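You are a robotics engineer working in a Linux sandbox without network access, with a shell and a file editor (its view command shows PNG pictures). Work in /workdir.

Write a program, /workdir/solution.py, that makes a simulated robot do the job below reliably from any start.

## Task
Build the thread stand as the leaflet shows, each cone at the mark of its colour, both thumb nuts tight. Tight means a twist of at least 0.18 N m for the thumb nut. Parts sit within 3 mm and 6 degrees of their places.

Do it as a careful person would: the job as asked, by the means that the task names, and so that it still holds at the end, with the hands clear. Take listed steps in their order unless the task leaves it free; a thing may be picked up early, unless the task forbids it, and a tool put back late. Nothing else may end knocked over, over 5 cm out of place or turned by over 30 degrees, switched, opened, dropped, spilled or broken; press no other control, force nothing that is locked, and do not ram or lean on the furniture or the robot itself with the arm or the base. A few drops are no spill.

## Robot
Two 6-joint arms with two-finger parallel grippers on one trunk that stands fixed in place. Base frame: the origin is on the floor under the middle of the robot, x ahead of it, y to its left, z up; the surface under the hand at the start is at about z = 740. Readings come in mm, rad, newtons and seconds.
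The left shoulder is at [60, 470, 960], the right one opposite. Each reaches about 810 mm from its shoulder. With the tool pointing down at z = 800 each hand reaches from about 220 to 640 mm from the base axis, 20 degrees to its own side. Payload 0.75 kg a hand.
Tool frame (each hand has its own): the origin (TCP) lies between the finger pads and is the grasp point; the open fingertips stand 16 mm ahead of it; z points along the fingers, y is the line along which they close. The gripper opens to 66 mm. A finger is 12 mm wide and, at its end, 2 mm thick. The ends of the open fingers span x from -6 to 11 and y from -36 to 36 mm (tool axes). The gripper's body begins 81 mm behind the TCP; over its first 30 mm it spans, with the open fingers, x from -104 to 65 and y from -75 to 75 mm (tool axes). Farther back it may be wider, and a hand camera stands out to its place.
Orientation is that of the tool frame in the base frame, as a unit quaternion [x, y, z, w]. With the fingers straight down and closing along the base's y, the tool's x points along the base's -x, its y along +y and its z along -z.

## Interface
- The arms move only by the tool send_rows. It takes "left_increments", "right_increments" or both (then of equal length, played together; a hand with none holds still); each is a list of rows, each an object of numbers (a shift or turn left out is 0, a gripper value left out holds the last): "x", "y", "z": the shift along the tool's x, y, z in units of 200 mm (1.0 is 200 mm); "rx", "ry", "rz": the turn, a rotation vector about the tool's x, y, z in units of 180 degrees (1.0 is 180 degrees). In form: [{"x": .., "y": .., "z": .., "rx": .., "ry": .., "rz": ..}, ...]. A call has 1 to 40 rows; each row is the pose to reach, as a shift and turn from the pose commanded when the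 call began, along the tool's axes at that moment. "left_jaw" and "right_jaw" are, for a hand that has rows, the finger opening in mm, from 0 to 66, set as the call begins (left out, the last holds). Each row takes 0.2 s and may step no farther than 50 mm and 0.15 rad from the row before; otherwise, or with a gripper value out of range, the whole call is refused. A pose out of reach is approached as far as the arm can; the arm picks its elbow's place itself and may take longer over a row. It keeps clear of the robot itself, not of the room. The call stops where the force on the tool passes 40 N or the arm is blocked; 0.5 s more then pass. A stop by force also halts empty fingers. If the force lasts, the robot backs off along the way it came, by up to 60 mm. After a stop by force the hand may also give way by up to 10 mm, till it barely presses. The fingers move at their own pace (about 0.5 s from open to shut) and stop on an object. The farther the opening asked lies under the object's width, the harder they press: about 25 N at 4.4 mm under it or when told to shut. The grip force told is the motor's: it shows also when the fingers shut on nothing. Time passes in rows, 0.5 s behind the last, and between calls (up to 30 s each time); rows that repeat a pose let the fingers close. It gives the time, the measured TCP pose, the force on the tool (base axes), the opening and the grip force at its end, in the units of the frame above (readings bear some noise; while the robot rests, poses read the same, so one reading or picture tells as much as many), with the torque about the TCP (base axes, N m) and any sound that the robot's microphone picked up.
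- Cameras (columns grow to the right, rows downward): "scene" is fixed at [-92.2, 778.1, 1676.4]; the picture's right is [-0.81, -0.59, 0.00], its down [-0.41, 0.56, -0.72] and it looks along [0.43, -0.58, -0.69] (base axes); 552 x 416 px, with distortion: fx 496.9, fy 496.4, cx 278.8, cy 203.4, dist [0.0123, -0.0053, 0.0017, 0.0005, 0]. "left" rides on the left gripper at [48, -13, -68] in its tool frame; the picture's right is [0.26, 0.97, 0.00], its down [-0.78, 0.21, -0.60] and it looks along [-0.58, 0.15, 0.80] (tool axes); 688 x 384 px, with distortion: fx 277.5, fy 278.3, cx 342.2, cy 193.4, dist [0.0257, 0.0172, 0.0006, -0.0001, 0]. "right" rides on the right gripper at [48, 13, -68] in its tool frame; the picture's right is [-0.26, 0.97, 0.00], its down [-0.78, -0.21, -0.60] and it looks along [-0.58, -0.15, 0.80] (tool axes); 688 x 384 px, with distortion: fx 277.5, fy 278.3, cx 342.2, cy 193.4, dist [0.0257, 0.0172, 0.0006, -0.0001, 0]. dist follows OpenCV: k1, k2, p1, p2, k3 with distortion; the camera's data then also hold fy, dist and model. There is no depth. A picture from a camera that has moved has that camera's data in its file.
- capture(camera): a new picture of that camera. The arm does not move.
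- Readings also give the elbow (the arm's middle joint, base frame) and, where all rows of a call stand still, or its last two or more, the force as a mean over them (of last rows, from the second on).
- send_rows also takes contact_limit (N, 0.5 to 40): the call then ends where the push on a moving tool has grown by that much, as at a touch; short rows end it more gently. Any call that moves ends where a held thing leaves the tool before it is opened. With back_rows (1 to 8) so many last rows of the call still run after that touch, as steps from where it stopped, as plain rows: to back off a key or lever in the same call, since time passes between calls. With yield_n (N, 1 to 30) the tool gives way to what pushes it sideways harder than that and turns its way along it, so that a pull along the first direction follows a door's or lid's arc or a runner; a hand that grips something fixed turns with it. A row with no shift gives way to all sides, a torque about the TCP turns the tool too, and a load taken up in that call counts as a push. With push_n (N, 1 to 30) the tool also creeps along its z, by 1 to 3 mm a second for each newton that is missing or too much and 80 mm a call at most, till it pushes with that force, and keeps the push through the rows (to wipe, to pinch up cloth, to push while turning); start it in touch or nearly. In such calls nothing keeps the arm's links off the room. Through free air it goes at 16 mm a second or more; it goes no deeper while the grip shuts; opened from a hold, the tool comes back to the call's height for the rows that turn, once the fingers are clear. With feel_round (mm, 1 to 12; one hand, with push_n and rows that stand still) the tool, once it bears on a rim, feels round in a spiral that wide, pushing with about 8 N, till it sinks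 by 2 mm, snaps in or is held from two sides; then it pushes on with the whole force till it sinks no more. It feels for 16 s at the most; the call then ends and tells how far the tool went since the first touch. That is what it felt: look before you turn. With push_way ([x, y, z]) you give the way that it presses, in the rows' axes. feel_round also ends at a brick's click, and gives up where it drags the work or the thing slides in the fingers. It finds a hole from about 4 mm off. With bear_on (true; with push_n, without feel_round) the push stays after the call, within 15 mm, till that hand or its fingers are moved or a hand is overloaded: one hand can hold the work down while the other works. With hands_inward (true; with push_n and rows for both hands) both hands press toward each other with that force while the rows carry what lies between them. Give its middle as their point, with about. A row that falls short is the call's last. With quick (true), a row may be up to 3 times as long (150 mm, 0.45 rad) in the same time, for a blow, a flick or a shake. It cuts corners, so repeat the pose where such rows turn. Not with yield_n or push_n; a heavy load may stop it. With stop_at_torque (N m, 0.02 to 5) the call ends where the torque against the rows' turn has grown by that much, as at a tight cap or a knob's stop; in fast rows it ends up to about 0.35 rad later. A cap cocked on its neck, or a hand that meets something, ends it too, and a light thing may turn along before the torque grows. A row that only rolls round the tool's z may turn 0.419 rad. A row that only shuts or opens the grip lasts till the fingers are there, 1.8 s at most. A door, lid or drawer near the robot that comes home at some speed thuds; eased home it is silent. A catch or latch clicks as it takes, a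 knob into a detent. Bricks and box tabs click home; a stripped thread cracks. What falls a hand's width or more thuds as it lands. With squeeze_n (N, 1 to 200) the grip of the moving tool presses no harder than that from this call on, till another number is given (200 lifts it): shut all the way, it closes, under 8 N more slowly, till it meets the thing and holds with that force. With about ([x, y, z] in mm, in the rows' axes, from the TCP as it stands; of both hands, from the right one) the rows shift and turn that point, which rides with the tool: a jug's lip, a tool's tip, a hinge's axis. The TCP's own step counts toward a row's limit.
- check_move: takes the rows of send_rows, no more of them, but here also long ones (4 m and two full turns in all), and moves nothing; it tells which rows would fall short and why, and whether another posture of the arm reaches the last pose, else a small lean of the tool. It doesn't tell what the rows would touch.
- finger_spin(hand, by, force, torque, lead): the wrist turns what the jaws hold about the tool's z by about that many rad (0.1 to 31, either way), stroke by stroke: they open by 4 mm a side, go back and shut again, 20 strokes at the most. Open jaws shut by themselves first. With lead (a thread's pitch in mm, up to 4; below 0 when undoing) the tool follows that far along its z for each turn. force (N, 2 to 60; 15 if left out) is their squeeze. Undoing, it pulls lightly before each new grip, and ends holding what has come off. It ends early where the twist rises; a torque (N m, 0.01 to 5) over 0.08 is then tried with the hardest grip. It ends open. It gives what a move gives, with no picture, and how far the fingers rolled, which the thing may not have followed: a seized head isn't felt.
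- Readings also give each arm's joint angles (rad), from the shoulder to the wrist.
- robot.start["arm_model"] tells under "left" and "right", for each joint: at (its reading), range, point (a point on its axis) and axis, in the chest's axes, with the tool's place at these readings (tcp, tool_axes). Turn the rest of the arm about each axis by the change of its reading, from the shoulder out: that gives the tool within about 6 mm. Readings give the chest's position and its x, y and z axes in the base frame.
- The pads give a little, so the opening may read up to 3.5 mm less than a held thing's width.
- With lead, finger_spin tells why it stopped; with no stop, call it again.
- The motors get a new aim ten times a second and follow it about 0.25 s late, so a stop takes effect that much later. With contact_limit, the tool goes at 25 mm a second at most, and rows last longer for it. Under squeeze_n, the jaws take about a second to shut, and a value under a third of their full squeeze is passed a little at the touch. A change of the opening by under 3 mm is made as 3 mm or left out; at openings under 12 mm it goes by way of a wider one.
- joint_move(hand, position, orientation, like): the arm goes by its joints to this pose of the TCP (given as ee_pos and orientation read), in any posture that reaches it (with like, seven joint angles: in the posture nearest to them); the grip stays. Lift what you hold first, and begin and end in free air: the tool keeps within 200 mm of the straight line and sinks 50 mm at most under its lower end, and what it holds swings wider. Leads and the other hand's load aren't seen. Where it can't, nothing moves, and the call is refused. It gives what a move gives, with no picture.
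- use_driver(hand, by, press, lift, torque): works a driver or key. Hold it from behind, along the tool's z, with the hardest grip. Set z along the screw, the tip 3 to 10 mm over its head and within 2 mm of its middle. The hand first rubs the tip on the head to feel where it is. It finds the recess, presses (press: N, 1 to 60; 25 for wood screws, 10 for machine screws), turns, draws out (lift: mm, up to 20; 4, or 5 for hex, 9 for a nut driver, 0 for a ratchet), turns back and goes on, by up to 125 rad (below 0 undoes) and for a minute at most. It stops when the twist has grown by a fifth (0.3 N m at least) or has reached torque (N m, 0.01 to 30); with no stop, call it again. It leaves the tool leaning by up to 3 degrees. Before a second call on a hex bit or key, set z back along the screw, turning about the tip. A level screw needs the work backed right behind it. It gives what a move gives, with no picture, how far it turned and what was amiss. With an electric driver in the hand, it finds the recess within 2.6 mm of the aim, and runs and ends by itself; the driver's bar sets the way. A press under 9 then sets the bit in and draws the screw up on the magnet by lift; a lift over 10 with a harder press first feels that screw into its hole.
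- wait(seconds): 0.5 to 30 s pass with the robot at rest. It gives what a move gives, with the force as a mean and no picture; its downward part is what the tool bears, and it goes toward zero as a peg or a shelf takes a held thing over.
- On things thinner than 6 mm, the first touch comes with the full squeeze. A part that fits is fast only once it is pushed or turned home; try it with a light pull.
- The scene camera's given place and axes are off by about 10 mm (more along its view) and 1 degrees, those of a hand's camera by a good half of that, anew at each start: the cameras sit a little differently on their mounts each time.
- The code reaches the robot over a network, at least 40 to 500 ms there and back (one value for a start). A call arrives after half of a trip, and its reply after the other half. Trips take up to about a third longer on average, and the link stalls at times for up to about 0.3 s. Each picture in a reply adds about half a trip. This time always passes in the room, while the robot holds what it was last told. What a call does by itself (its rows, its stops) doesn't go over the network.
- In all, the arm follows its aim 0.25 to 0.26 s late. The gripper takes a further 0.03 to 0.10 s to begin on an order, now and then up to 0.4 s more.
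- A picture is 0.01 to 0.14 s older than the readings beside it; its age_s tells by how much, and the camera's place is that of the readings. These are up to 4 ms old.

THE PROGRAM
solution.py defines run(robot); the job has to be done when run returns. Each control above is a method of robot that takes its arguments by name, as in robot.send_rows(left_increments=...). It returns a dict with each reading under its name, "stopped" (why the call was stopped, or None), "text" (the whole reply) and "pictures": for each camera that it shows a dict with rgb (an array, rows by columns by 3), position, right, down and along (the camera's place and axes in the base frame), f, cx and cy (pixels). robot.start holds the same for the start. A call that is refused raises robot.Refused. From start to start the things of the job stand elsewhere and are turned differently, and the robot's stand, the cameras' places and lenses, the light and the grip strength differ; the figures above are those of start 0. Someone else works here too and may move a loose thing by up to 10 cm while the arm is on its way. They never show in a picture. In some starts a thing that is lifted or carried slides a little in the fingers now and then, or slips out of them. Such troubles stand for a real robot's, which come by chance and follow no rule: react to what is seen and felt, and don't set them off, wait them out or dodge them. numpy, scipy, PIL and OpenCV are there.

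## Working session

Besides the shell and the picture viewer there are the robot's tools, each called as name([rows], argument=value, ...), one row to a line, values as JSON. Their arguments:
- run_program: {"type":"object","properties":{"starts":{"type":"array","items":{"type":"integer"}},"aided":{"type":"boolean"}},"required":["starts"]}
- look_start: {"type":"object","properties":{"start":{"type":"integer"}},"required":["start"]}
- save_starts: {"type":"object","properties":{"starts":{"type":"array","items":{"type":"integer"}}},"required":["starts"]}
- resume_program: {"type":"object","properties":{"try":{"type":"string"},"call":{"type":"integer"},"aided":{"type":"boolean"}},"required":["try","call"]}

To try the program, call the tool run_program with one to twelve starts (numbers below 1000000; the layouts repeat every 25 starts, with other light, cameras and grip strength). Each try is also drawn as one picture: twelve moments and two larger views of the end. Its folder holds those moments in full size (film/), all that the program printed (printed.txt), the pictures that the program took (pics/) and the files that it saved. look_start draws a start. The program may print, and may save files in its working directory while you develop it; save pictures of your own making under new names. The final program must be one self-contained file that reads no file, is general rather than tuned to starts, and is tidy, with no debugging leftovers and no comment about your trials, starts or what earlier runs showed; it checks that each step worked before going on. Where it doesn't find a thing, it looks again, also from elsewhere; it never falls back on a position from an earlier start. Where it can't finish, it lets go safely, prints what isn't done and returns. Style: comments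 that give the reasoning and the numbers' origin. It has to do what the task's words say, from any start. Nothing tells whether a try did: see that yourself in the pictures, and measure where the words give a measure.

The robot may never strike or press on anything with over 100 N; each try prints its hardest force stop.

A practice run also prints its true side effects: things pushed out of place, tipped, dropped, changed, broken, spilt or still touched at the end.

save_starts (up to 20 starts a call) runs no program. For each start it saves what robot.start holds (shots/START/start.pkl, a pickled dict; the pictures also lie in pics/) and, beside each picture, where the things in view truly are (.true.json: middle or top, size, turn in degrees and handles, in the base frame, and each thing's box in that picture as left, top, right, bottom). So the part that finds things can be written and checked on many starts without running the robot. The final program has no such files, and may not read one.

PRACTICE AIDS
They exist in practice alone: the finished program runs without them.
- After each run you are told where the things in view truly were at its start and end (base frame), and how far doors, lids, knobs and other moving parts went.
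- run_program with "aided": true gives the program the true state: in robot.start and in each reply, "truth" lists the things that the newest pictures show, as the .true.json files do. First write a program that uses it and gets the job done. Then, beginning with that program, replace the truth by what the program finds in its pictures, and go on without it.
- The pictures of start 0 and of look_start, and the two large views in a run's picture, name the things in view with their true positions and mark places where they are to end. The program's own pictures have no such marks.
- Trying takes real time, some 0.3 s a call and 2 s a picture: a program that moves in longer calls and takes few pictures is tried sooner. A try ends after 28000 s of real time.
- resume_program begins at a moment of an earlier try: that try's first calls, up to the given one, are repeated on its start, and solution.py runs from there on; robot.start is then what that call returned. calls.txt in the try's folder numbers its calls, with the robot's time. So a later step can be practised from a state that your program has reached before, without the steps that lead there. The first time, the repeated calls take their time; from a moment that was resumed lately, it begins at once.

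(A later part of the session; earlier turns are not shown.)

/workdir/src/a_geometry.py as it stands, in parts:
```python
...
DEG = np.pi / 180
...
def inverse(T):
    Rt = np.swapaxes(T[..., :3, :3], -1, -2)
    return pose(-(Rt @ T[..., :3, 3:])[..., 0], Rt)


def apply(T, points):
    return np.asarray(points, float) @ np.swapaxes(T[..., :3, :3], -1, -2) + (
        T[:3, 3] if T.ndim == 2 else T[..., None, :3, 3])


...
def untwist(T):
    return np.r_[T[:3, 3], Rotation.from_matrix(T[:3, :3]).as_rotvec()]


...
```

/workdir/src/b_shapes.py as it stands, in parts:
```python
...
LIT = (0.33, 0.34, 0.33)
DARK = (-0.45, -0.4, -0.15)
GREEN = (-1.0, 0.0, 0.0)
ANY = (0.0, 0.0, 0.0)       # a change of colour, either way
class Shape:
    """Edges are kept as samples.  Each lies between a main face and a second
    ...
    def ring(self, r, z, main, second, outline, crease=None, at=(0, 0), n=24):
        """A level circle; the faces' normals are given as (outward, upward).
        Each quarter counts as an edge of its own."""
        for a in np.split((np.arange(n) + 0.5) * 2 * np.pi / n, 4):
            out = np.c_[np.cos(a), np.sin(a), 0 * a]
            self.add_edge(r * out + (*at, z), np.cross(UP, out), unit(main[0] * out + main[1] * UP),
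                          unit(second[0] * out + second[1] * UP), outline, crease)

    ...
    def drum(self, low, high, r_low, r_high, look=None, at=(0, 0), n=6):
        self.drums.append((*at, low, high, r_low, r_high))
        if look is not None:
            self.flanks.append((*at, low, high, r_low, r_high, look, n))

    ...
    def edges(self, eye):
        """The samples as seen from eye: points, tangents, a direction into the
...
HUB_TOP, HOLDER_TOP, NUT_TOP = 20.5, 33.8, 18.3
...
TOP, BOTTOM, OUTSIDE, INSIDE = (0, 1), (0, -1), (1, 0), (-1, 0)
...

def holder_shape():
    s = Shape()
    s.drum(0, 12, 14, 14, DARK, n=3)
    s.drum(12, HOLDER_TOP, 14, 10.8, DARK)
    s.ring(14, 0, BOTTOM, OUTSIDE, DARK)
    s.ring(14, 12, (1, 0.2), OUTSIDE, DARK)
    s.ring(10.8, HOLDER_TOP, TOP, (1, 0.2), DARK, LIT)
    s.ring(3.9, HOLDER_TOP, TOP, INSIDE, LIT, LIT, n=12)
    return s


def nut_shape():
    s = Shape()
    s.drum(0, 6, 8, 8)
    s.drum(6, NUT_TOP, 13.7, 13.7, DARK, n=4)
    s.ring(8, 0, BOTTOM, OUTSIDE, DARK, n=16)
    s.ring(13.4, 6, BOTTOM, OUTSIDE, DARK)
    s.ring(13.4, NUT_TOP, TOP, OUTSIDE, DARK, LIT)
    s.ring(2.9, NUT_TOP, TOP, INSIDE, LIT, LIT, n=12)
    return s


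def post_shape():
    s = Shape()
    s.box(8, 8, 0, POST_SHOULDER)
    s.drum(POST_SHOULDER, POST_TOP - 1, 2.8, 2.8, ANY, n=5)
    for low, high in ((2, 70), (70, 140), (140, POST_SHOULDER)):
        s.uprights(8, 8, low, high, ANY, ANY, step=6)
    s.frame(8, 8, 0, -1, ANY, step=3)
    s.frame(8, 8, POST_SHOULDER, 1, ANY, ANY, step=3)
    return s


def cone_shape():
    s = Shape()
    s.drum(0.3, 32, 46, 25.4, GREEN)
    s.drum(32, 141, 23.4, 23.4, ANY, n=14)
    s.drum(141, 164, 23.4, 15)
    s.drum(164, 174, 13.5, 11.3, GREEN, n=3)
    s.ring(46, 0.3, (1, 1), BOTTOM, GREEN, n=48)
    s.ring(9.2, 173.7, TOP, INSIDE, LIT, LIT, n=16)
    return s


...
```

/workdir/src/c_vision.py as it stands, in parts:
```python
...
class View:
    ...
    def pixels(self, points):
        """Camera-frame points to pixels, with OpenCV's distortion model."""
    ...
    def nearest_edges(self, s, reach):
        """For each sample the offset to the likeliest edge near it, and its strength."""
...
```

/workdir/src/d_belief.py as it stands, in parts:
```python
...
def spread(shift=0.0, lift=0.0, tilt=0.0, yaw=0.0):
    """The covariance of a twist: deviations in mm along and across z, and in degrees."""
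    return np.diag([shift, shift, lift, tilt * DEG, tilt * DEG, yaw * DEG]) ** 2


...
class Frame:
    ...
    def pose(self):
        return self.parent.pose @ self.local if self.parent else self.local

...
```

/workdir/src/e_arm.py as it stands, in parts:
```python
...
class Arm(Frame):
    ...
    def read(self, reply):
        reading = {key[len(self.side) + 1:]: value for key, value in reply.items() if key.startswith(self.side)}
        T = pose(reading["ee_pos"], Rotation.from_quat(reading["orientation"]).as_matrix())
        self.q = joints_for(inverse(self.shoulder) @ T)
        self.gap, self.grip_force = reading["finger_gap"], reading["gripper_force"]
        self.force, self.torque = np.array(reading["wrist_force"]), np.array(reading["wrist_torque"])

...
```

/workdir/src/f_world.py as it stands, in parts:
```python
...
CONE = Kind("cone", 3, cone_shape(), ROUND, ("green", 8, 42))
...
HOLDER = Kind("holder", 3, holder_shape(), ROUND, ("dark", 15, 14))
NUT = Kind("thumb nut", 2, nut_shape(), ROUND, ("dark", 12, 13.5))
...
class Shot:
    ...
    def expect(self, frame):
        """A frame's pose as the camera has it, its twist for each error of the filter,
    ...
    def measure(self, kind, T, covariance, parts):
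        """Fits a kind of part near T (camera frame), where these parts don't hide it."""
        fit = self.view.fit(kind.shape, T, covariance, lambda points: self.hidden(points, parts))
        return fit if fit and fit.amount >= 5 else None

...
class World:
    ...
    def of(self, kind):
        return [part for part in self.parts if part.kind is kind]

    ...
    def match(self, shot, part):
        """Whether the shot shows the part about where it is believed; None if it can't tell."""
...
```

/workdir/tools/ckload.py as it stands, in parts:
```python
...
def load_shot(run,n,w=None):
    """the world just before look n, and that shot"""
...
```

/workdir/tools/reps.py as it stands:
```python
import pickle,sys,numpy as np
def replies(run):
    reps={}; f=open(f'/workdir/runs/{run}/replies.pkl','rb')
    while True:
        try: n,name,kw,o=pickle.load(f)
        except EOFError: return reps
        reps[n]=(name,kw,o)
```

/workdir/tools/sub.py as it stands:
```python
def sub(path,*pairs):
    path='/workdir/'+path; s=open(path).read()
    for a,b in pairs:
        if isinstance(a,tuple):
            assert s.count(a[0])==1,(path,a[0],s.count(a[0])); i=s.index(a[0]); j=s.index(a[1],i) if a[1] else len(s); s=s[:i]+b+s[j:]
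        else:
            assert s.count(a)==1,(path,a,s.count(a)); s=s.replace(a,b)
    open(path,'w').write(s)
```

View /workdir/v/a.png

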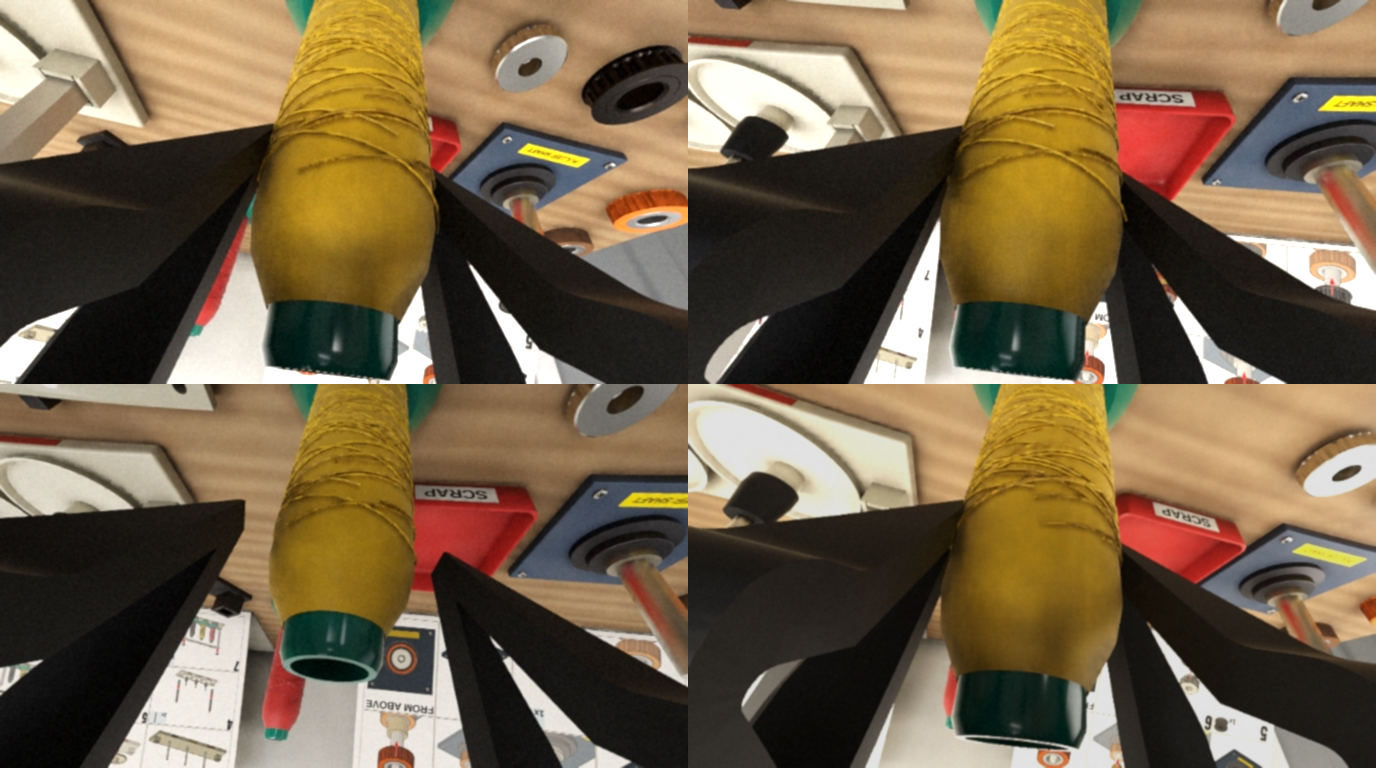

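```bash
cd /workdir; cat > /tmp/t2.py <<'E'
exec(open('/workdir/tools/ckload.py').read())
import re
def draw(sh,T,rings,c,h,size=440):
    k=size/2/h; M=np.array([[k,0,size/2-k*c[0]],[0,k,size/2-k*c[1]]])
    im=cv2.warpAffine(np.clip(255*(np.clip(sh.view.rgb*sh.view.gain/255,0,1))**.6,0,255).astype(np.uint8)[:,:,::-1],M,(size,size),flags=cv2.INTER_CUBIC)
    for (r,z),col in zip(rings,[(255,0,0),(0,0,255),(255,0,255),(255,255,0),(0,255,255)]):
        a=np.arange(40)*np.pi/20; uv=sh.view.pixels(apply(T,np.c_[r*np.cos(a),r*np.sin(a),0*a+z]))
        for p in uv@M[:,:2].T+M[:,2]: cv2.circle(im,tuple((p*16).astype(int)),16,col,-1,cv2.LINE_AA,4)
    return im
ims=[]
for run in ('017_start1','017_start2','017_start6'):
    L=open(f'/workdir/runs/{run}/log.txt').read().split('\n')
    idx=[i for i,l in enumerate(L) if 'PICK cone' in l]
    for i in idx[:2]:
        looks=[int(re.search(r'#(\d+)',l).group(1)) for l in L[i:i+12] if ' look ' in l][1:3]
        for n in looks:
            w,sh=load_shot(run,n); p=min(w.of(CONE),key=lambda p:np.linalg.norm(p.pose[:3,3]-sh.arm.pose[:3,3])); w.match(sh,p)
            T=sh.expect(p)[0]; c=sh.view.pixels(apply(T,[0,0,166])); ims.append(draw(sh,T,[(13.7,164),(11.3,174),(9.2,173.7)],c,22*277/apply(T,[0,0,166])[2],340))
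cv2.imwrite('/workdir/v/a.png',np.vstack([np.hstack(ims[k:k+4]) for k in (0,4,8)]))
E
python /tmp/t2.py
```

```text
(no output)
```

View /workdir/v/a.png

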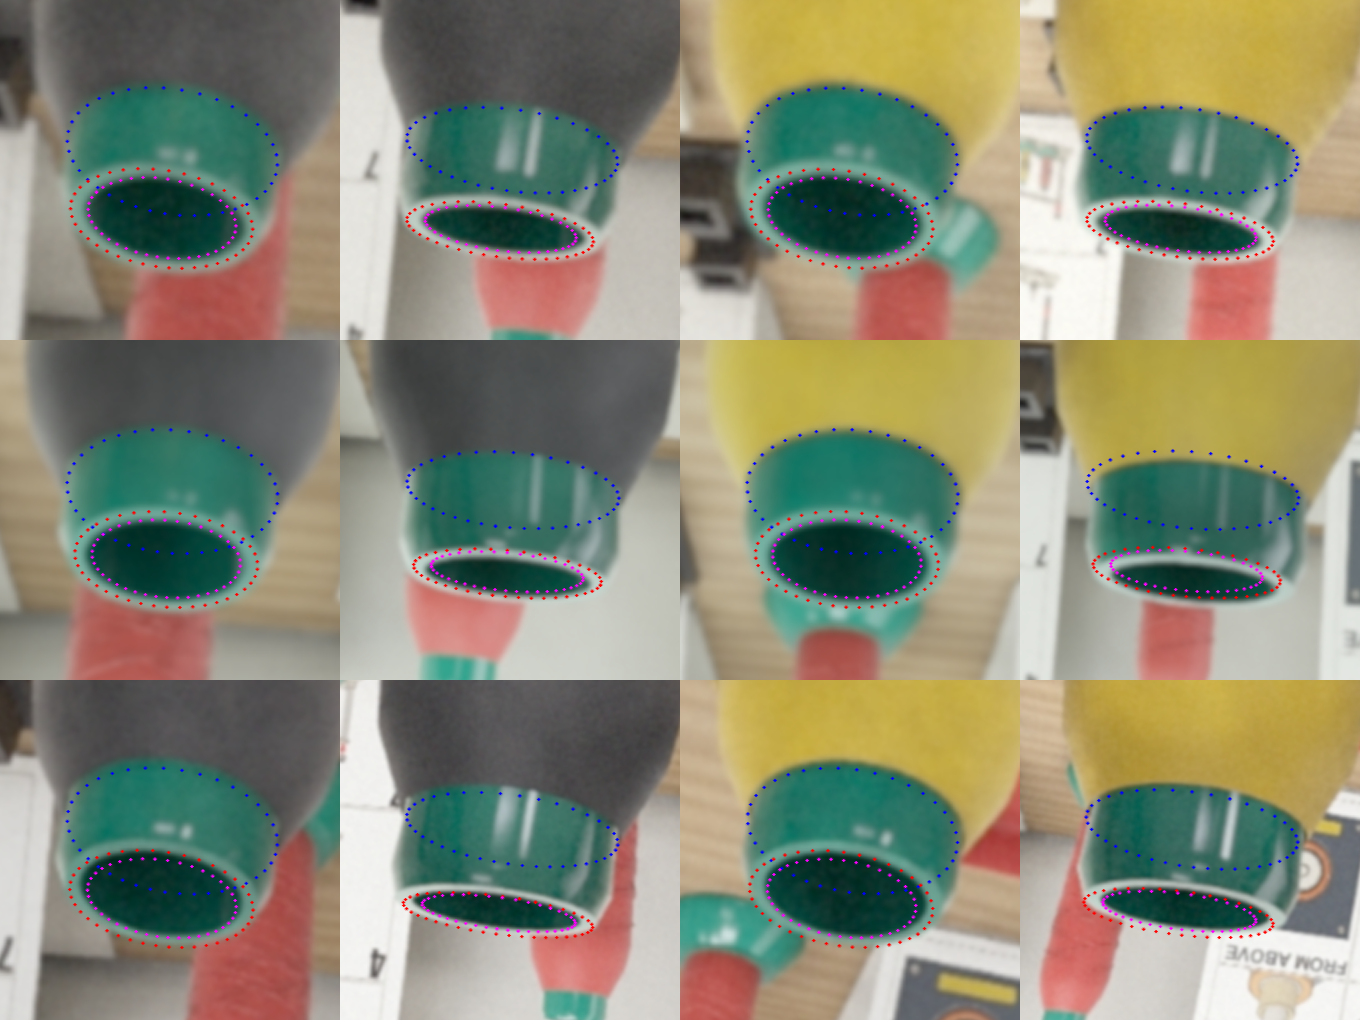

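```bash
cd /workdir; mkdir -p old/c8; cp src/* old/c8/; cat > /tmp/t3.py <<'E'
exec(open('/workdir/tools/sub.py').read())
sub('src/b_shapes.py',
('''    s.drum(164, 174, 13.5, 11.3, GREEN, n=3)
    s.ring(46, 0.3, (1, 1), BOTTOM, GREEN, n=48)
    s.ring(9.2, 173.7, TOP, INSIDE, LIT, LIT, n=16)
''','''    s.drum(164, 171.5, 13.7, 12.9, ANY, n=3)
    s.drum(171.5, 174, 12.9, 11.3)
    s.ring(46, 0.3, (1, 1), BOTTOM, GREEN, n=48)
    s.ring(14, 164, OUTSIDE, (1, 0.5), None, ANY, n=32)
    s.ring(9.8, 174, TOP, INSIDE, LIT, LIT, n=16)
'''),
('''    s.drum(141, 164, 23.4, 15)''','''    s.drum(141, 164, 23.4, 14)'''))
E
python /tmp/t3.py
cat > /tmp/t2.py <<'E'
exec(open('/workdir/tools/ckload.py').read())
import re
def draw(sh,T,rings,c,h,size=440,g=.45):
    k=size/2/h; M=np.array([[k,0,size/2-k*c[0]],[0,k,size/2-k*c[1]]])
    im=cv2.warpAffine(np.clip(255*(np.clip(sh.view.rgb*sh.view.gain/255,0,1))**g,0,255).astype(np.uint8)[:,:,::-1],M,(size,size),flags=cv2.INTER_CUBIC)
    for (r,z),col in zip(rings,[(255,0,0),(0,0,255),(255,0,255),(255,255,0),(0,255,255),(0,255,0)]):
        a=np.arange(32)*np.pi/16; uv=sh.view.pixels(apply(T,np.c_[r*np.cos(a),r*np.sin(a),0*a+z]))
        for p in uv@M[:,:2].T+M[:,2]: cv2.circle(im,tuple((p*16).astype(int)),14,col,-1,cv2.LINE_AA,4)
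    return im
if __name__=='__main__':
  ims=[]
  for run in ('017_start1','017_start2','017_start6'):
    L=open(f'/workdir/runs/{run}/log.txt').read().split('\n')
    idx=[i for i,l in enumerate(L) if 'PICK thumb' in l]
    for i in idx[-2:]:
        looks=[int(re.search(r'#(\d+)',l).group(1)) for l in L[i:i+16] if ' look ' in l][-2:]
        for n in looks:
            w,sh=load_shot(run,n); p=min(w.of(NUT),key=lambda p:np.linalg.norm(p.pose[:3,3]-sh.arm.pose[:3,3])); w.match(sh,p)
            T=sh.expect(p)[0]; c=sh.view.pixels(apply(T,[0,0,10])); ims.append(draw(sh,T,[(12.6,18.3),(13.7,17.2),(3.1,18.3),(13.7,7),(8,0)],c,22*277/apply(T,[0,0,10])[2],340))
  cv2.imwrite('/workdir/v/a.png',np.vstack([np.hstack(ims[k:k+4]) for k in (0,4,8)]))
E
python /tmp/t2.py
```

```text
(no output)
```

View /workdir/v/a.png

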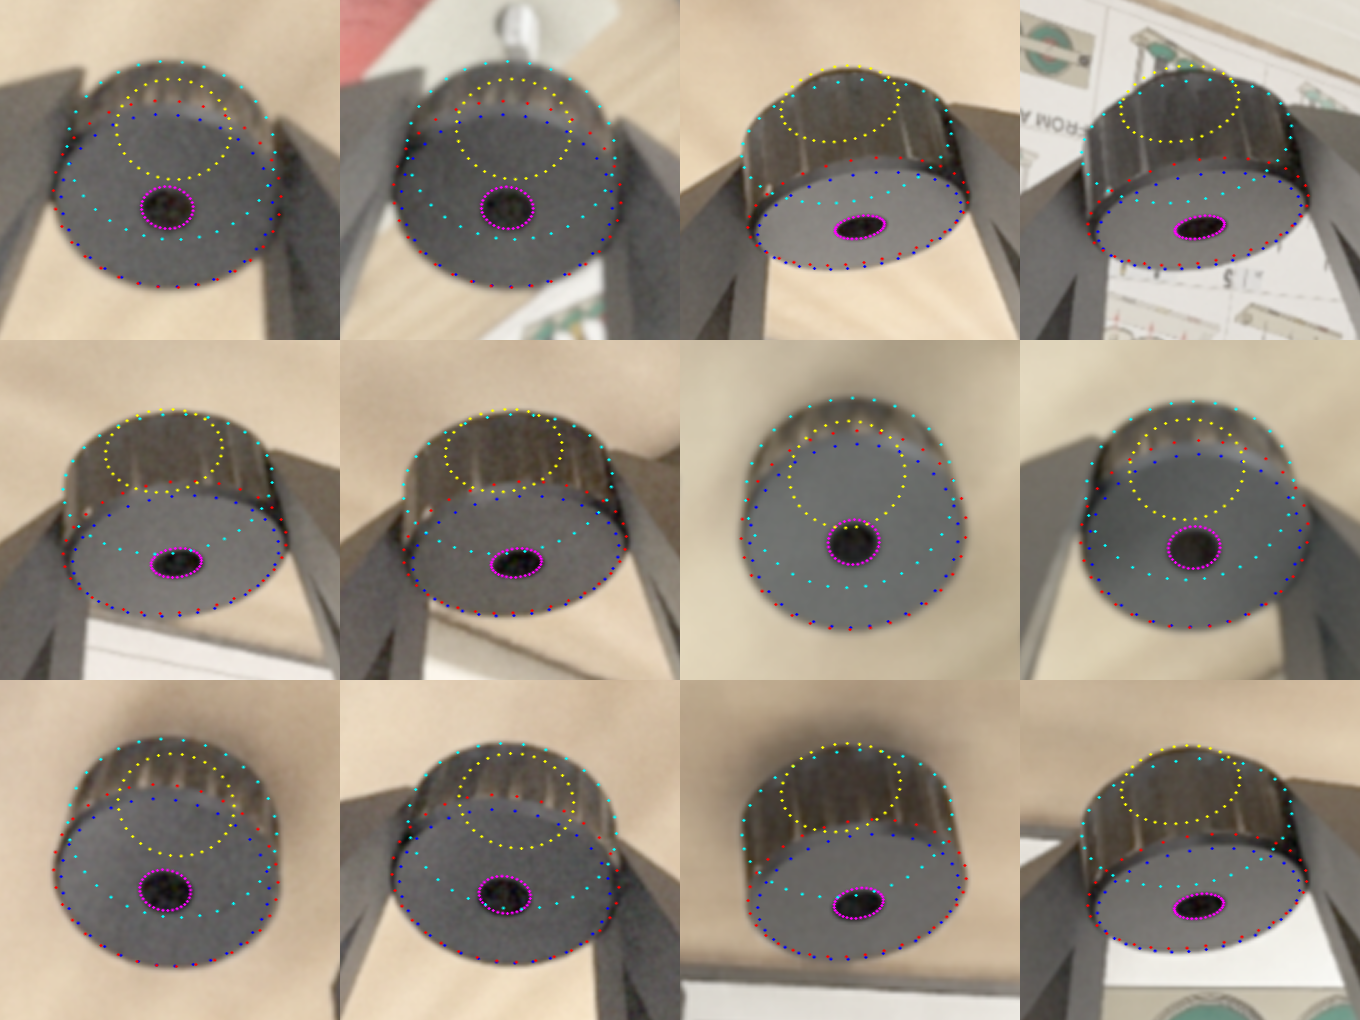

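```bash
cd /workdir; cat > /tmp/t3.py <<'E'
exec(open('/workdir/tools/sub.py').read())
sub('src/b_shapes.py',
('''    s.ring(13.4, 6, BOTTOM, OUTSIDE, DARK)
    s.ring(13.4, NUT_TOP, TOP, OUTSIDE, DARK, LIT)
    s.ring(2.9, NUT_TOP, TOP, INSIDE, LIT, LIT, n=12)
''','''    s.ring(3.2, 0, BOTTOM, INSIDE, LIT, LIT, n=12)
    s.ring(13.3, 6.3, BOTTOM, OUTSIDE, DARK)
    s.ring(13.2, NUT_TOP - 0.4, TOP, OUTSIDE, DARK, LIT)      # the middle of its chamfer
    s.ring(3.0, NUT_TOP, TOP, INSIDE, LIT, LIT, n=12)
'''),
('''    s.drum(6, NUT_TOP, 13.7, 13.7, DARK, n=4)
''','''    s.drum(6, NUT_TOP - 1, 13.7, 13.7, DARK, n=4)
    s.drum(NUT_TOP - 1, NUT_TOP, 13.7, 12.7)
'''),
('''    s.ring(14, 12, (1, 0.2), OUTSIDE, DARK)
''','''    s.ring(3.9, 0, BOTTOM, INSIDE, LIT, LIT, n=12)
    s.ring(14, 12, (1, 0.2), OUTSIDE, DARK)
'''))
E
python /tmp/t3.py
cat > tools/reheld.py <<'E'
# replays the in-hand fits of a run from each grip on, with the present sources
exec(open('/workdir/tools/ckload.py').read())
import re
def held_runs(run):
    L=open(f'/workdir/runs/{run}/log.txt').read().split('\n'); out=[]; cur=None
    for l in L:
        if ' look ' in l and '*' in l:
            if cur is None: cur=[]; out.append(cur)
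            cur.append(int(re.search(r'#(\d+)',l).group(1)))
        elif ' look ' in l: cur=None
    return out
for run in sys.argv[2:]:
    for ns in held_runs(run):
        w,sh=load_shot(run,ns[0]); p=sh.arm.load
        if sys.argv[1] not in p.kind.name: continue
        s=f'{run} {p.kind.name} #{ns[0]}:'; first=None
        for n in ns[:9]:
            w0,sh=load_shot(run,n); q=sh.arm.load
            if first is None: first=q.local.copy(); loc=first; cov=w0.belief.covariance[q.block,q.block].copy()
            else:
                if n==ns[1]:
                    k=min(q.kind.turns,key=lambda t:np.linalg.norm(untwist(inverse(loc@t)@q.local)[3:])); loc=loc@k; first=first@k
                q.local=loc
            r=w0.match(sh,q); loc=q.local; d=untwist(inverse(first)@loc); f=sh.fits.get(q)
            s+=f' [{100*f.support:.0f}]{d[:3].round(1)}{np.hypot(*d[3:5])/DEG:.1f}' if f else f' {r}'
        print(s.replace('[ ','[').replace('  ',' '))
E
OMP_NUM_THREADS=1 python tools/reheld.py nut 017_start9 017_start1 017_start2 017_start6 & OMP_NUM_THREADS=1 python tools/reheld.py cone 017_start9 017_start1 017_start2 017_start6 017_start7 > /tmp/o2; wait; cat /tmp/o2
```

```text
017_start9 thumb nut #306: [71][-0.  0.  0.9]0.7 [73][-0.2 -0.2 1.2]0.5 [74][-0.2 -0.3 1.3]0.4 [73][-0.3 -0.4 1.3]0.3 [73][-0.3 -0.4 1.3]0.3 [70][-0.3 -0.4 1.4]0.4 [71][-0.3 -0.4 1.4]0.4 [73][-0.3 -0.5 1.4]0.4 [74][-0.3 -0.5 1.4]0.4
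017_start1 thumb nut #241: [63][-0.4 -0.1 0.7]0.1 [72][-0.4 -0.5 1.1]0.1 [74][-0.5 -0.6 1.4]0.0
017_start1 thumb nut #451: [78][-0.1 0.4 0.7]0.1 [82][-0.4 0.6 1.1]0.2 [77][-0.5 0.8 1.3]0.3 [73][-0.6 0.8 1.4]0.4
017_start1 thumb nut #631: [63][0.1 0.4 0.7]0.5 [62][0.3 0.3 0.8]0.6 [68][0.3 0.3 0.8]0.7 [67][0.3 0.3 0.8]0.7 [68][0.3 0.3 0.8]0.7 [68][0.3 0.3 0.8]0.8 [66][0.3 0.3 0.8]0.8 [70][0.3 0.3 0.8]0.8 [71][0.3 0.3 0.8]0.7
017_start2 thumb nut #291: [71][0.2 -0.1 0.5]0.2 [72][0.1 -0.1 0.6]0.2 [75][0. 0.2 0.7]0.1
017_start2 thumb nut #499: [77][-0.6 -0.5 0.6]0.2 [77][-0.8 -0.6 0.9]0.2 [79][-1. -0.7 1.1]0.0 [73][-1.1 -0.8 1.2]0.1
017_start2 thumb nut #745: [78][-0.1 -0.2 0.7]0.5 [75][-0.1 -0.3 0.8]0.5 [73][-0.2 -0.3 0.9]0.5
017_start2 thumb nut #768: [80][0. 0. 1.]0.1 [72][-0.2 0.  1.3]0.1 [76][-0.3 0.  1.6]0.1 [69][-0.4 0.1 1.7]0.2
017_start6 thumb nut #294: [66][0.3 0.3 0.9]0.1 [76][-0.1 0.3 1.3]0.3 [68][-0.1 0.2 1.4]0.4
017_start6 thumb nut #499: [72][-0. -0.1 0.8]0.3 [64][-0.1 -0.  0.9]0.3 [64][-0.1 -0.  1. ]0.4 [65][-0.2 0.  1.1]0.4
017_start6 thumb nut #672: [64][-0. -0.  0.3]0.4 [65][-0.1 -0.1 0.4]0.5 [72][-0.3 -0.3 0.6]0.4 [68][-0.4 -0.3 0.6]0.4
017_start9 cone #465: [81][0.6 -0.4 -0.2]0.4 [84][0.4 -0.5 -0.3]0.4 [87][0.2 -0.4 -0.3]0.4 [90][-0.2 0.2 -0.3]0.2
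017_start9 cone #495: [45][1.1 0. 0.2]0.5
017_start9 cone #516: [57][0.1 -0.4 -0.3]0.2 [57][-0.1 -0.1 -0.2]0.3 [52][-0.1 -0. -0.2]0.4 [50][-0.4 0.3 -0.1]0.2 [54][-0.6 0.3 0. ]0.3 [71][-2.8 3.8 0.2]1.7 [63][-2.7 3.8 0.2]1.6 [67][-2.7 4.3 0.3]1.7 [71][-2.7 4.4 0.3]1.8
017_start1 cone #319: [80][-0.3 0.7 -0.3]0.2 [72][-0.1 0.4 -0.5]0.4 [69][-0.  0.2 -0.5]0.5 [72][-0.3 0.3 -0.5]0.5
017_start1 cone #348: [74][0.7 -0.2 0. ]0.4 [75][0.3 -0.3 -0. ]0.3 [76][0.1 -0.1 -0. ]0.2 [84][-2.4 1.3 -0.2]0.6
017_start1 cone #375: [77][0.1 -0.1 -0.1]0.1 [80][-0.5 -0.2 -0.2]0.3 [72][-0.3 -0.1 -0.3]0.2 [74][-0.7 -0.2 -0.3]0.4
017_start2 cone #379: [71][-0.8 -0.2 -0.6]0.3 [74][-1.1 0.2 -0.6]0.3 [65][-0.7 -0. -0.6]0.4 [77][-0.8 0. -0.6]0.4
017_start2 cone #408: [80][1.6 -0.4 0.9]0.7 [69][1.1 -1.  0.9]0.7 [66][1. -1.  0.9]0.7 [80][1. -1.  0.9]0.7
017_start2 cone #436: [64][0.3 0.1 -0.1]0.2 [62][1.3 0.7 -0.2]0.8 [64][1.2 0.8 -0.2]0.9 [78][0.8 0.6 -0.2]0.7
017_start6 cone #371: [78][-0.2 -0.5 -0.2]0.3 [74][-0.1 -0.5 -0.2]0.5 [80][-0. -0.6 -0.2]0.7 [78][-0.2 -0.5 -0.1]0.6
017_start6 cone #402: [75][0.8 -0.6 -0. ]0.4 [65][0. -0.8 -0.1]0.4 [66][-0.1 -0.7 -0.2]0.4 [77][-0.2 -0.7 -0.2]0.5
017_start6 cone #429: [76][-0.2 -0.8 -0.1]0.3 [75][0.5 -0.6 -0.1]0.3 [77][0.8 -0.4 -0.1]0.3 [82][0.5 -0.5 -0.2]0.3
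017_start7 cone #360: [81][-0.2 0.2 -0.1]0.1 [77][-0.2 0.5 -0.1]0.2 [68][0.3 -0.1 -0.1]0.4 [83][0.1 0.1 -0.1]0.3
017_start7 cone #388: [66][1.2 0.7 -0.1]0.6
```

```bash
cd /workdir; cat > /tmp/t4.py <<'E'
exec(open('/workdir/tools/ckload.py').read())
import re,collections
res=collections.defaultdict(list)
kind={'nut':NUT,'holder':HOLDER}[sys.argv[1]]
for run in ('017_start1','017_start2','017_start6','017_start9','017_start7'):
    L=open(f'/workdir/runs/{run}/log.txt').read().split('\n')
    for i in [i for i,l in enumerate(L) if 'PICK '+kind.name in l]:
        looks=[l for l in L[i:i+16] if ' look ' in l]; ns=[int(re.search(r'#(\d+)',l).group(1)) for l in looks if '*' not in l][1:3]+[int(re.search(r'#(\d+)',l).group(1)) for l in looks if '*' in l][:1]
        for n in ns:
            w,sh=load_shot(run,n); p=min(w.of(kind),key=lambda p:np.linalg.norm(p.pose[:3,3]-sh.arm.pose[:3,3]))
            T=sh.expect(p)[0]; f=sh.measure(kind,T,spread(1,.01,.01),[])
            if not f: continue
            s=f.samples; off,st=sh.view.nearest_edges(s,3.0); mm=off*s.depth/277
            pts,_,_,look,g=kind.shape.edges(inverse(f.pose)[:3,3]); uv=sh.view.pixels(apply(f.pose,pts)); k=cdist(s.uv,uv).argmin(1)
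            for j,m,a,lk in zip(k,mm,st,s.look):
                key=(round(np.hypot(*pts[j,:2]),1),round(pts[j,2],1) if g[j]<len(kind.shape.parts) else 'flank','lit' if lk[0]>0 else 'dark',p is sh.arm.load)
                res[key].append((m,a))
for k,v in sorted(res.items(),key=str):
    v=np.array(v); ok=v[:,1]>.15; print(k,len(v),'found %.2f'%ok.mean(),'offset into face: median %.2f iqr %s'%(np.median(v[ok,0]),np.percentile(v[ok,0],[25,75])) if ok.any() else '')
E
OMP_NUM_THREADS=1 python /tmp/t4.py nut & OMP_NUM_THREADS=1 python /tmp/t4.py holder > /tmp/o2; wait; cat /tmp/o2
```

```text
(np.float64(13.2), np.float64(17.9), 'dark', False) 303 found 1.00 offset into face: median -0.39 iqr [-0.6  -0.17]
(np.float64(13.2), np.float64(17.9), 'dark', True) 113 found 0.93 offset into face: median -0.35 iqr [-0.51 -0.25]
(np.float64(13.2), np.float64(17.9), 'lit', False) 224 found 0.70 offset into face: median 0.24 iqr [-0.68  0.43]
(np.float64(13.2), np.float64(17.9), 'lit', True) 82 found 0.57 offset into face: median 0.45 iqr [-0.    0.62]
(np.float64(13.3), np.float64(6.3), 'dark', False) 225 found 1.00 offset into face: median -0.61 iqr [-0.74 -0.49]
(np.float64(13.3), np.float64(6.3), 'dark', True) 107 found 0.93 offset into face: median -0.53 iqr [-0.68 -0.41]
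(np.float64(13.7), 'flank', 'dark', False) 176 found 1.00 offset into face: median -0.16 iqr [-0.29 -0.08]
(np.float64(13.7), 'flank', 'dark', True) 3 found 1.00 offset into face: median -0.08 iqr [-0.1  -0.07]
(np.float64(3.0), np.float64(18.3), 'lit', False) 264 found 1.00 offset into face: median 0.13 iqr [0.05 0.27]
(np.float64(3.0), np.float64(18.3), 'lit', True) 156 found 1.00 offset into face: median 0.17 iqr [0.   0.37]
(np.float64(8.0), np.float64(0.0), 'dark', False) 18 found 0.94 offset into face: median -0.17 iqr [-0.23 -0.02]
(np.float64(8.0), np.float64(0.0), 'dark', True) 23 found 1.00 offset into face: median -0.07 iqr [-0.24  0.04]
(np.float64(8.0), np.float64(0.0), 'lit', False) 1 found 0.00 
(np.float64(8.0), np.float64(0.0), 'lit', True) 1 found 0.00 
(np.float64(10.8), np.float64(33.8), 'dark', False) 365 found 0.95 offset into face: median -0.23 iqr [-0.35 -0.14]
(np.float64(10.8), np.float64(33.8), 'dark', True) 205 found 0.90 offset into face: median -0.15 iqr [-0.32 -0.04]
(np.float64(10.8), np.float64(33.8), 'lit', False) 355 found 0.75 offset into face: median 0.01 iqr [-0.06  0.07]
(np.float64(10.8), np.float64(33.8), 'lit', True) 179 found 0.86 offset into face: median -0.03 iqr [-0.11  0.08]
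(np.float64(11.1), 'flank', 'dark', False) 60 found 0.97 offset into face: median -0.09 iqr [-0.16 -0.04]
(np.float64(11.1), 'flank', 'dark', True) 29 found 1.00 offset into face: median -0.05 iqr [-0.29  0.01]
(np.float64(11.6), 'flank', 'dark', False) 60 found 1.00 offset into face: median -0.05 iqr [-0.16  0.  ]
(np.float64(11.6), 'flank', 'dark', True) 22 found 1.00 offset into face: median -0.08 iqr [-0.23 -0.02]
(np.float64(12.1), 'flank', 'dark', False) 60 found 1.00 offset into face: median -0.07 iqr [-0.15 -0.01]
(np.float64(12.1), 'flank', 'dark', True) 17 found 1.00 offset into face: median -0.11 iqr [-0.22 -0.04]
(np.float64(12.7), 'flank', 'dark', False) 60 found 1.00 offset into face: median -0.09 iqr [-0.16 -0.02]
(np.float64(12.7), 'flank', 'dark', True) 13 found 0.85 offset into face: median -0.16 iqr [-0.24 -0.08]
(np.float64(13.2), 'flank', 'dark', False) 60 found 1.00 offset into face: median -0.09 iqr [-0.15 -0.04]
(np.float64(13.2), 'flank', 'dark', True) 4 found 0.50 offset into face: median 0.06 iqr [0.01 0.12]
(np.float64(13.7), 'flank', 'dark', False) 60 found 1.00 offset into face: median -0.09 iqr [-0.15 -0.03]
(np.float64(14.0), 'flank', 'dark', False) 179 found 1.00 offset into face: median -0.40 iqr [-0.46 -0.32]
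(np.float64(14.0), 'flank', 'dark', True) 16 found 1.00 offset into face: median -0.22 iqr [-0.36 -0.11]
(np.float64(14.0), np.float64(0.0), 'dark', False) 326 found 1.00 offset into face: median -0.19 iqr [-0.29 -0.09]
(np.float64(14.0), np.float64(0.0), 'dark', True) 164 found 1.00 offset into face: median -0.06 iqr [-0.23  0.04]
(np.float64(14.0), np.float64(12.0), 'dark', False) 35 found 1.00 offset into face: median -0.10 iqr [-0.14 -0.06]
(np.float64(3.9), np.float64(33.8), 'lit', False) 360 found 1.00 offset into face: median 0.27 iqr [0.06 0.42]
(np.float64(3.9), np.float64(33.8), 'lit', True) 192 found 1.00 offset into face: median 0.18 iqr [0.02 0.32]
```

```bash
cd /workdir; cat > /tmp/t3.py <<'E'
exec(open('/workdir/tools/sub.py').read())
sub('src/b_shapes.py',
(('def holder_shape','def post_shape'),'''def holder_shape():
    s = Shape()
    s.drum(0, 12, 14.3, 14.3, DARK, n=3)
    s.drum(12, HOLDER_TOP, 14.1, 10.9, DARK)
    s.ring(14.1, 0, BOTTOM, OUTSIDE, DARK)
    s.ring(14.1, 12, (1, 0.2), OUTSIDE, DARK)
    s.ring(10.9, HOLDER_TOP, TOP, (1, 0.2), DARK, LIT)
    for z, face in ((0, BOTTOM), (HOLDER_TOP, TOP)):
        s.ring(4.1, z, face, INSIDE, LIT, LIT, n=12)
    return s


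def nut_shape():
    s = Shape()
    s.drum(0, 6, 8.1, 8.1)
    s.drum(6, NUT_TOP, 13.8, 13.8, DARK, n=4)
    s.ring(8.1, 0, BOTTOM, OUTSIDE, DARK, n=16)
    s.ring(13.7, 6, BOTTOM, OUTSIDE, DARK)
    s.ring(13.5, NUT_TOP - 0.1, TOP, OUTSIDE, DARK)
    s.ring(12.9, NUT_TOP, TOP, OUTSIDE, None, LIT, n=16)        # inside the chamfer
    for z, face in ((0, BOTTOM), (NUT_TOP, TOP)):
        s.ring(3.15, z, face, INSIDE, LIT, LIT, n=12)
    return s


'''))
E
python /tmp/t3.py; OMP_NUM_THREADS=1 python tools/reheld.py nut 017_start9 017_start1 017_start2 017_start6 & OMP_NUM_THREADS=1 python tools/reheld.py holder 017_start9 017_start1 017_start2 017_start6 017_start7 > /tmp/o2; wait; cat /tmp/o2
```

```text
017_start9 thumb nut #306: [73][0.5 0.2 0.4]0.1 [76][0.4 0.4 0.4]0.1 [79][0.4 0.4 0.2]0.5 [80][0.5 0.4 -0. ]0.8 [80][0.5 0.4 -0.1]0.9 [77][0.5 0.3 -0.1]1.0 [78][0.5 0.3 -0.1]1.0 [81][0.5 0.3 -0.1]1.0 [81][0.5 0.3 -0.1]1.1
017_start1 thumb nut #241: [74][0. 0.1 0. ]0.1 [77][-0.  0.1 0.1]0.1 [79][-0.  0.  0.1]0.2
017_start1 thumb nut #451: [80][0.1 0. 0. ]0.3 [83][0. 0.1 0.1]0.6 [79][-0.  0.1 0.1]0.7 [81][-0.  0.2 0.1]0.9
017_start1 thumb nut #631: [86][0.1 0.5 0.5]0.3 [82][0.3 0.4 0.5]0.5 [88][0.5 0.5 0.4]0.4 [89][0.6 0.5 0.4]0.4 [89][0.6 0.6 0.3]0.4 [87][0.6 0.6 0.3]0.4 [90][0.7 0.6 0.3]0.4 [90][0.7 0.6 0.3]0.4 [90][0.7 0.6 0.3]0.4
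017_start2 thumb nut #291: [89][0.3 -0.1 0.3]0.3 [87][0.2 -0.2 0.3]0.6 [82][0.2 -0.1 0.3]0.8
017_start2 thumb nut #499: [79][-0.2 -0.2 -0. ]0.5 [79][-0.2 -0.2 -0. ]0.8 [80][-0.3 -0.3 -0. ]1.0 [81][-0.3 -0.3 0. ]1.2
017_start2 thumb nut #745: [90][0.1 0.1 0.3]0.4 [87][0.1 0.1 0.3]0.8 [87][0. 0.1 0.3]1.0
017_start2 thumb nut #768: [84][0.3 -0.2 0.5]0.4 [79][0.3 0. 0.5]0.7 [81][0.3 0. 0.5]0.8 [80][0.3 0.1 0.5]1.1
017_start6 thumb nut #294: [69][0.7 0.4 0.5]0.2 [80][0.4 0.7 0.5]0.3 [82][0.4 0.7 0.5]0.4
017_start6 thumb nut #499: [77][0.1 -0.4 0.2]0.5 [75][0.4 -0.3 0.2]0.7 [76][0.4 -0.3 0.2]0.7 [76][0.4 -0.3 0.1]0.8
017_start6 thumb nut #672: [86][0. 0. 0.1]0.4 [88][0. 0. 0.1]0.6 [86][-0. -0.  0.1]0.7 [87][-0.1 -0.  0.1]0.8
017_start9 holder #193: [81][0.2 -0.3 0.4]0.3 [93][0.1 -0.4 0.4]0.4 [92][0.1 -0.4 0.4]0.5 [81][0.1 -0.4 0.4]0.5
017_start9 holder #221: [83][0. -0. -0.]0.3 [92][0. -0. -0.]0.3 [89][0. -0. -0.]0.3 [87][0. -0. -0.]0.3
017_start9 holder #255: [89][0.2 0.3 0. ]0.1 [91][0.2 0.4 0. ]0.2 [91][0.2 0.5 0. ]0.2
017_start9 holder #277: [92][-0.4 0.5 -0.4]0.0 [88][-0.6 0.2 -0.4]0.1 [90][-0.6 0.2 -0.4]0.1 [82][-0.6 0.2 -0.4]0.1
017_start1 holder #153: [90][-0.1 0.1 -0. ]0.0 [90][-0.1 0.1 0. ]0.1 [90][-0.1 0.1 0. ]0.1 [91][-0.1 0.1 -0. ]0.2
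017_start1 holder #182: [88][-0.1 -0.2 0.2]0.2 [85][-0.1 -0.1 0.2]0.3 [84][-0.1 -0.  0.2]0.4 [82][-0.1 0.  0.2]0.4
017_start1 holder #210: [89][0. -0. 0.]0.0 [90][-0. -0. -0.]0.1 [91][-0. -0. -0.]0.1 [88][-0. -0. -0.]0.1
017_start2 holder #172: [85][-0.2 -0.1 0.1]0.0 [90][-0.3 0.1 0.1]0.1 [87][-0.3 0.2 0.1]0.1 [83][-0.3 0.2 0.1]0.0
017_start2 holder #204: [87][-0.2 -0.1 0.1]0.2 [85][-0.3 0.1 0.1]0.3 [84][-0.3 0.1 0.1]0.3 [81][-0.3 0.1 0.1]0.2 [83][-0.3 0.1 0.1]0.2 [84][-0.3 0.1 0.1]0.2
017_start2 holder #251: [86][0.3 -1.  0.7]0.3 [86][0.1 -1.2 0.6]0.4 [92][0. -0.9 0.7]5.2 [85][0. -0.8 0.8]6.3 [88][0. -0.7 0.8]6.8 [85][0. -0.7 0.8]6.8
017_start6 holder #151: [88][-0.1 -0.1 0.1]0.3 [91][-0.2 -0.1 0.1]0.4 [91][-0.2 -0.  0.1]0.4 [91][-0.2 -0.  0.1]0.5 [92][-0.2 -0.  0.1]0.5 [91][-0.2 -0.  0.1]0.5 [91][-0.2 -0.  0.1]0.5 [88][-0.2 -0.  0.1]0.5
017_start6 holder #198: [79][-0.5 -0.4 0.3]0.3 [87][-0.5 -0.7 0.3]0.3 [80][-0.6 -0.7 0.4]0.3 [84][-0.6 -0.8 0.4]0.3 [84][-0.6 -0.8 0.4]0.3 [83][-0.7 -0.8 0.4]0.3 [83][-0.7 -0.8 0.4]0.2 [85][-0.7 -0.8 0.4]0.2 [80][-0.7 -0.8 0.4]0.2
017_start6 holder #260: [85][-0.3 0.2 0.3]0.1 [87][-0.3 0.4 0.3]0.1 [86][-0.4 0.4 0.4]0.2 [88][-0.4 0.4 0.4]0.2 [86][-0.4 0.4 0.4]0.2 [85][-0.4 0.4 0.4]0.2
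017_start7 holder #156: [91][-0.3 0.  0.2]0.1 [87][-0.4 0.1 0.3]0.2 [84][-0.4 0.1 0.3]0.2 [82][-0.5 0.1 0.3]0.2 [91][-0.5 0.1 0.3]0.3 [88][-0.5 0.2 0.3]0.3
017_start7 holder #191: [80][-0.1 -0.1 0. ]0.2 [86][-0.2 0.  0.1]0.3 [90][-0.2 0.  0.1]0.3 [91][-0.2 0.  0.1]0.3 [91][-0.2 0.1 0.1]0.3 [91][-0.2 0.1 0.1]0.3 [90][-0.2 0.1 0.1]0.3 [79][-0.2 0.1 0.1]0.3
017_start7 holder #235: [90][-0.  1.5 0.1]0.4 [86][-0.9 1.7 0.3]0.7 [89][-1.  1.8 0.4]0.8 [83][-1.  1.8 0.4]0.8
```

```bash
cd /workdir; cat > /tmp/t5.py <<'E'
exec(open('/workdir/tools/ckload.py').read())
rows=[]
for run,n in (('017_start5',180),('017_start7',399),('017_start9',500),('017_start1',None),('017_start2',None),('017_start6',None)):
    if n is None:
        import re
        L=open(f'/workdir/runs/{run}/log.txt').read().split('\n'); i=[i for i,l in enumerate(L) if 'PICK square' in l or 'PICK post' in l][0]; n=[int(re.search(r'#(\d+)',l).group(1)) for l in L[i:] if ' look ' in l][0]
    w,sh=load_shot(run,n); rgb=sh.view.rgb
    red, green, blue = rgb[::4, ::4].reshape(-1, 3).T + 1
    wooden = (abs(blue / red - 0.53) < 0.19) & (abs(green / red - 0.77) < 0.15) & (red > 60)
    wood = np.median(np.c_[red, green, blue][wooden], 0); r,g,b=np.moveaxis(np.log((rgb+4)/(wood+4)),-1,0)
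    def cm(x,k): return cv2.applyColorMap(np.clip(128+x/k*128,0,255).astype(np.uint8),cv2.COLORMAP_JET)
    rows.append(cv2.resize(np.hstack([np.clip(rgb*sh.view.gain,0,255).astype(np.uint8)[:,:,::-1],cm(b-r,.5),cm(g,1.0)]),None,fx=.7,fy=.7,interpolation=cv2.INTER_AREA)); print(wood)
cv2.imwrite('/workdir/v/a.png',np.vstack(rows))
E
python /tmp/t5.py
```

```text
[187.4  145.12 101.07]
[218.62 173.47 120.45]
[164.07 131.38  95.35]
[169.93 138.18 100.1 ]
[156.85 133.7   97.14]
[149.51 117.34  83.94]
```

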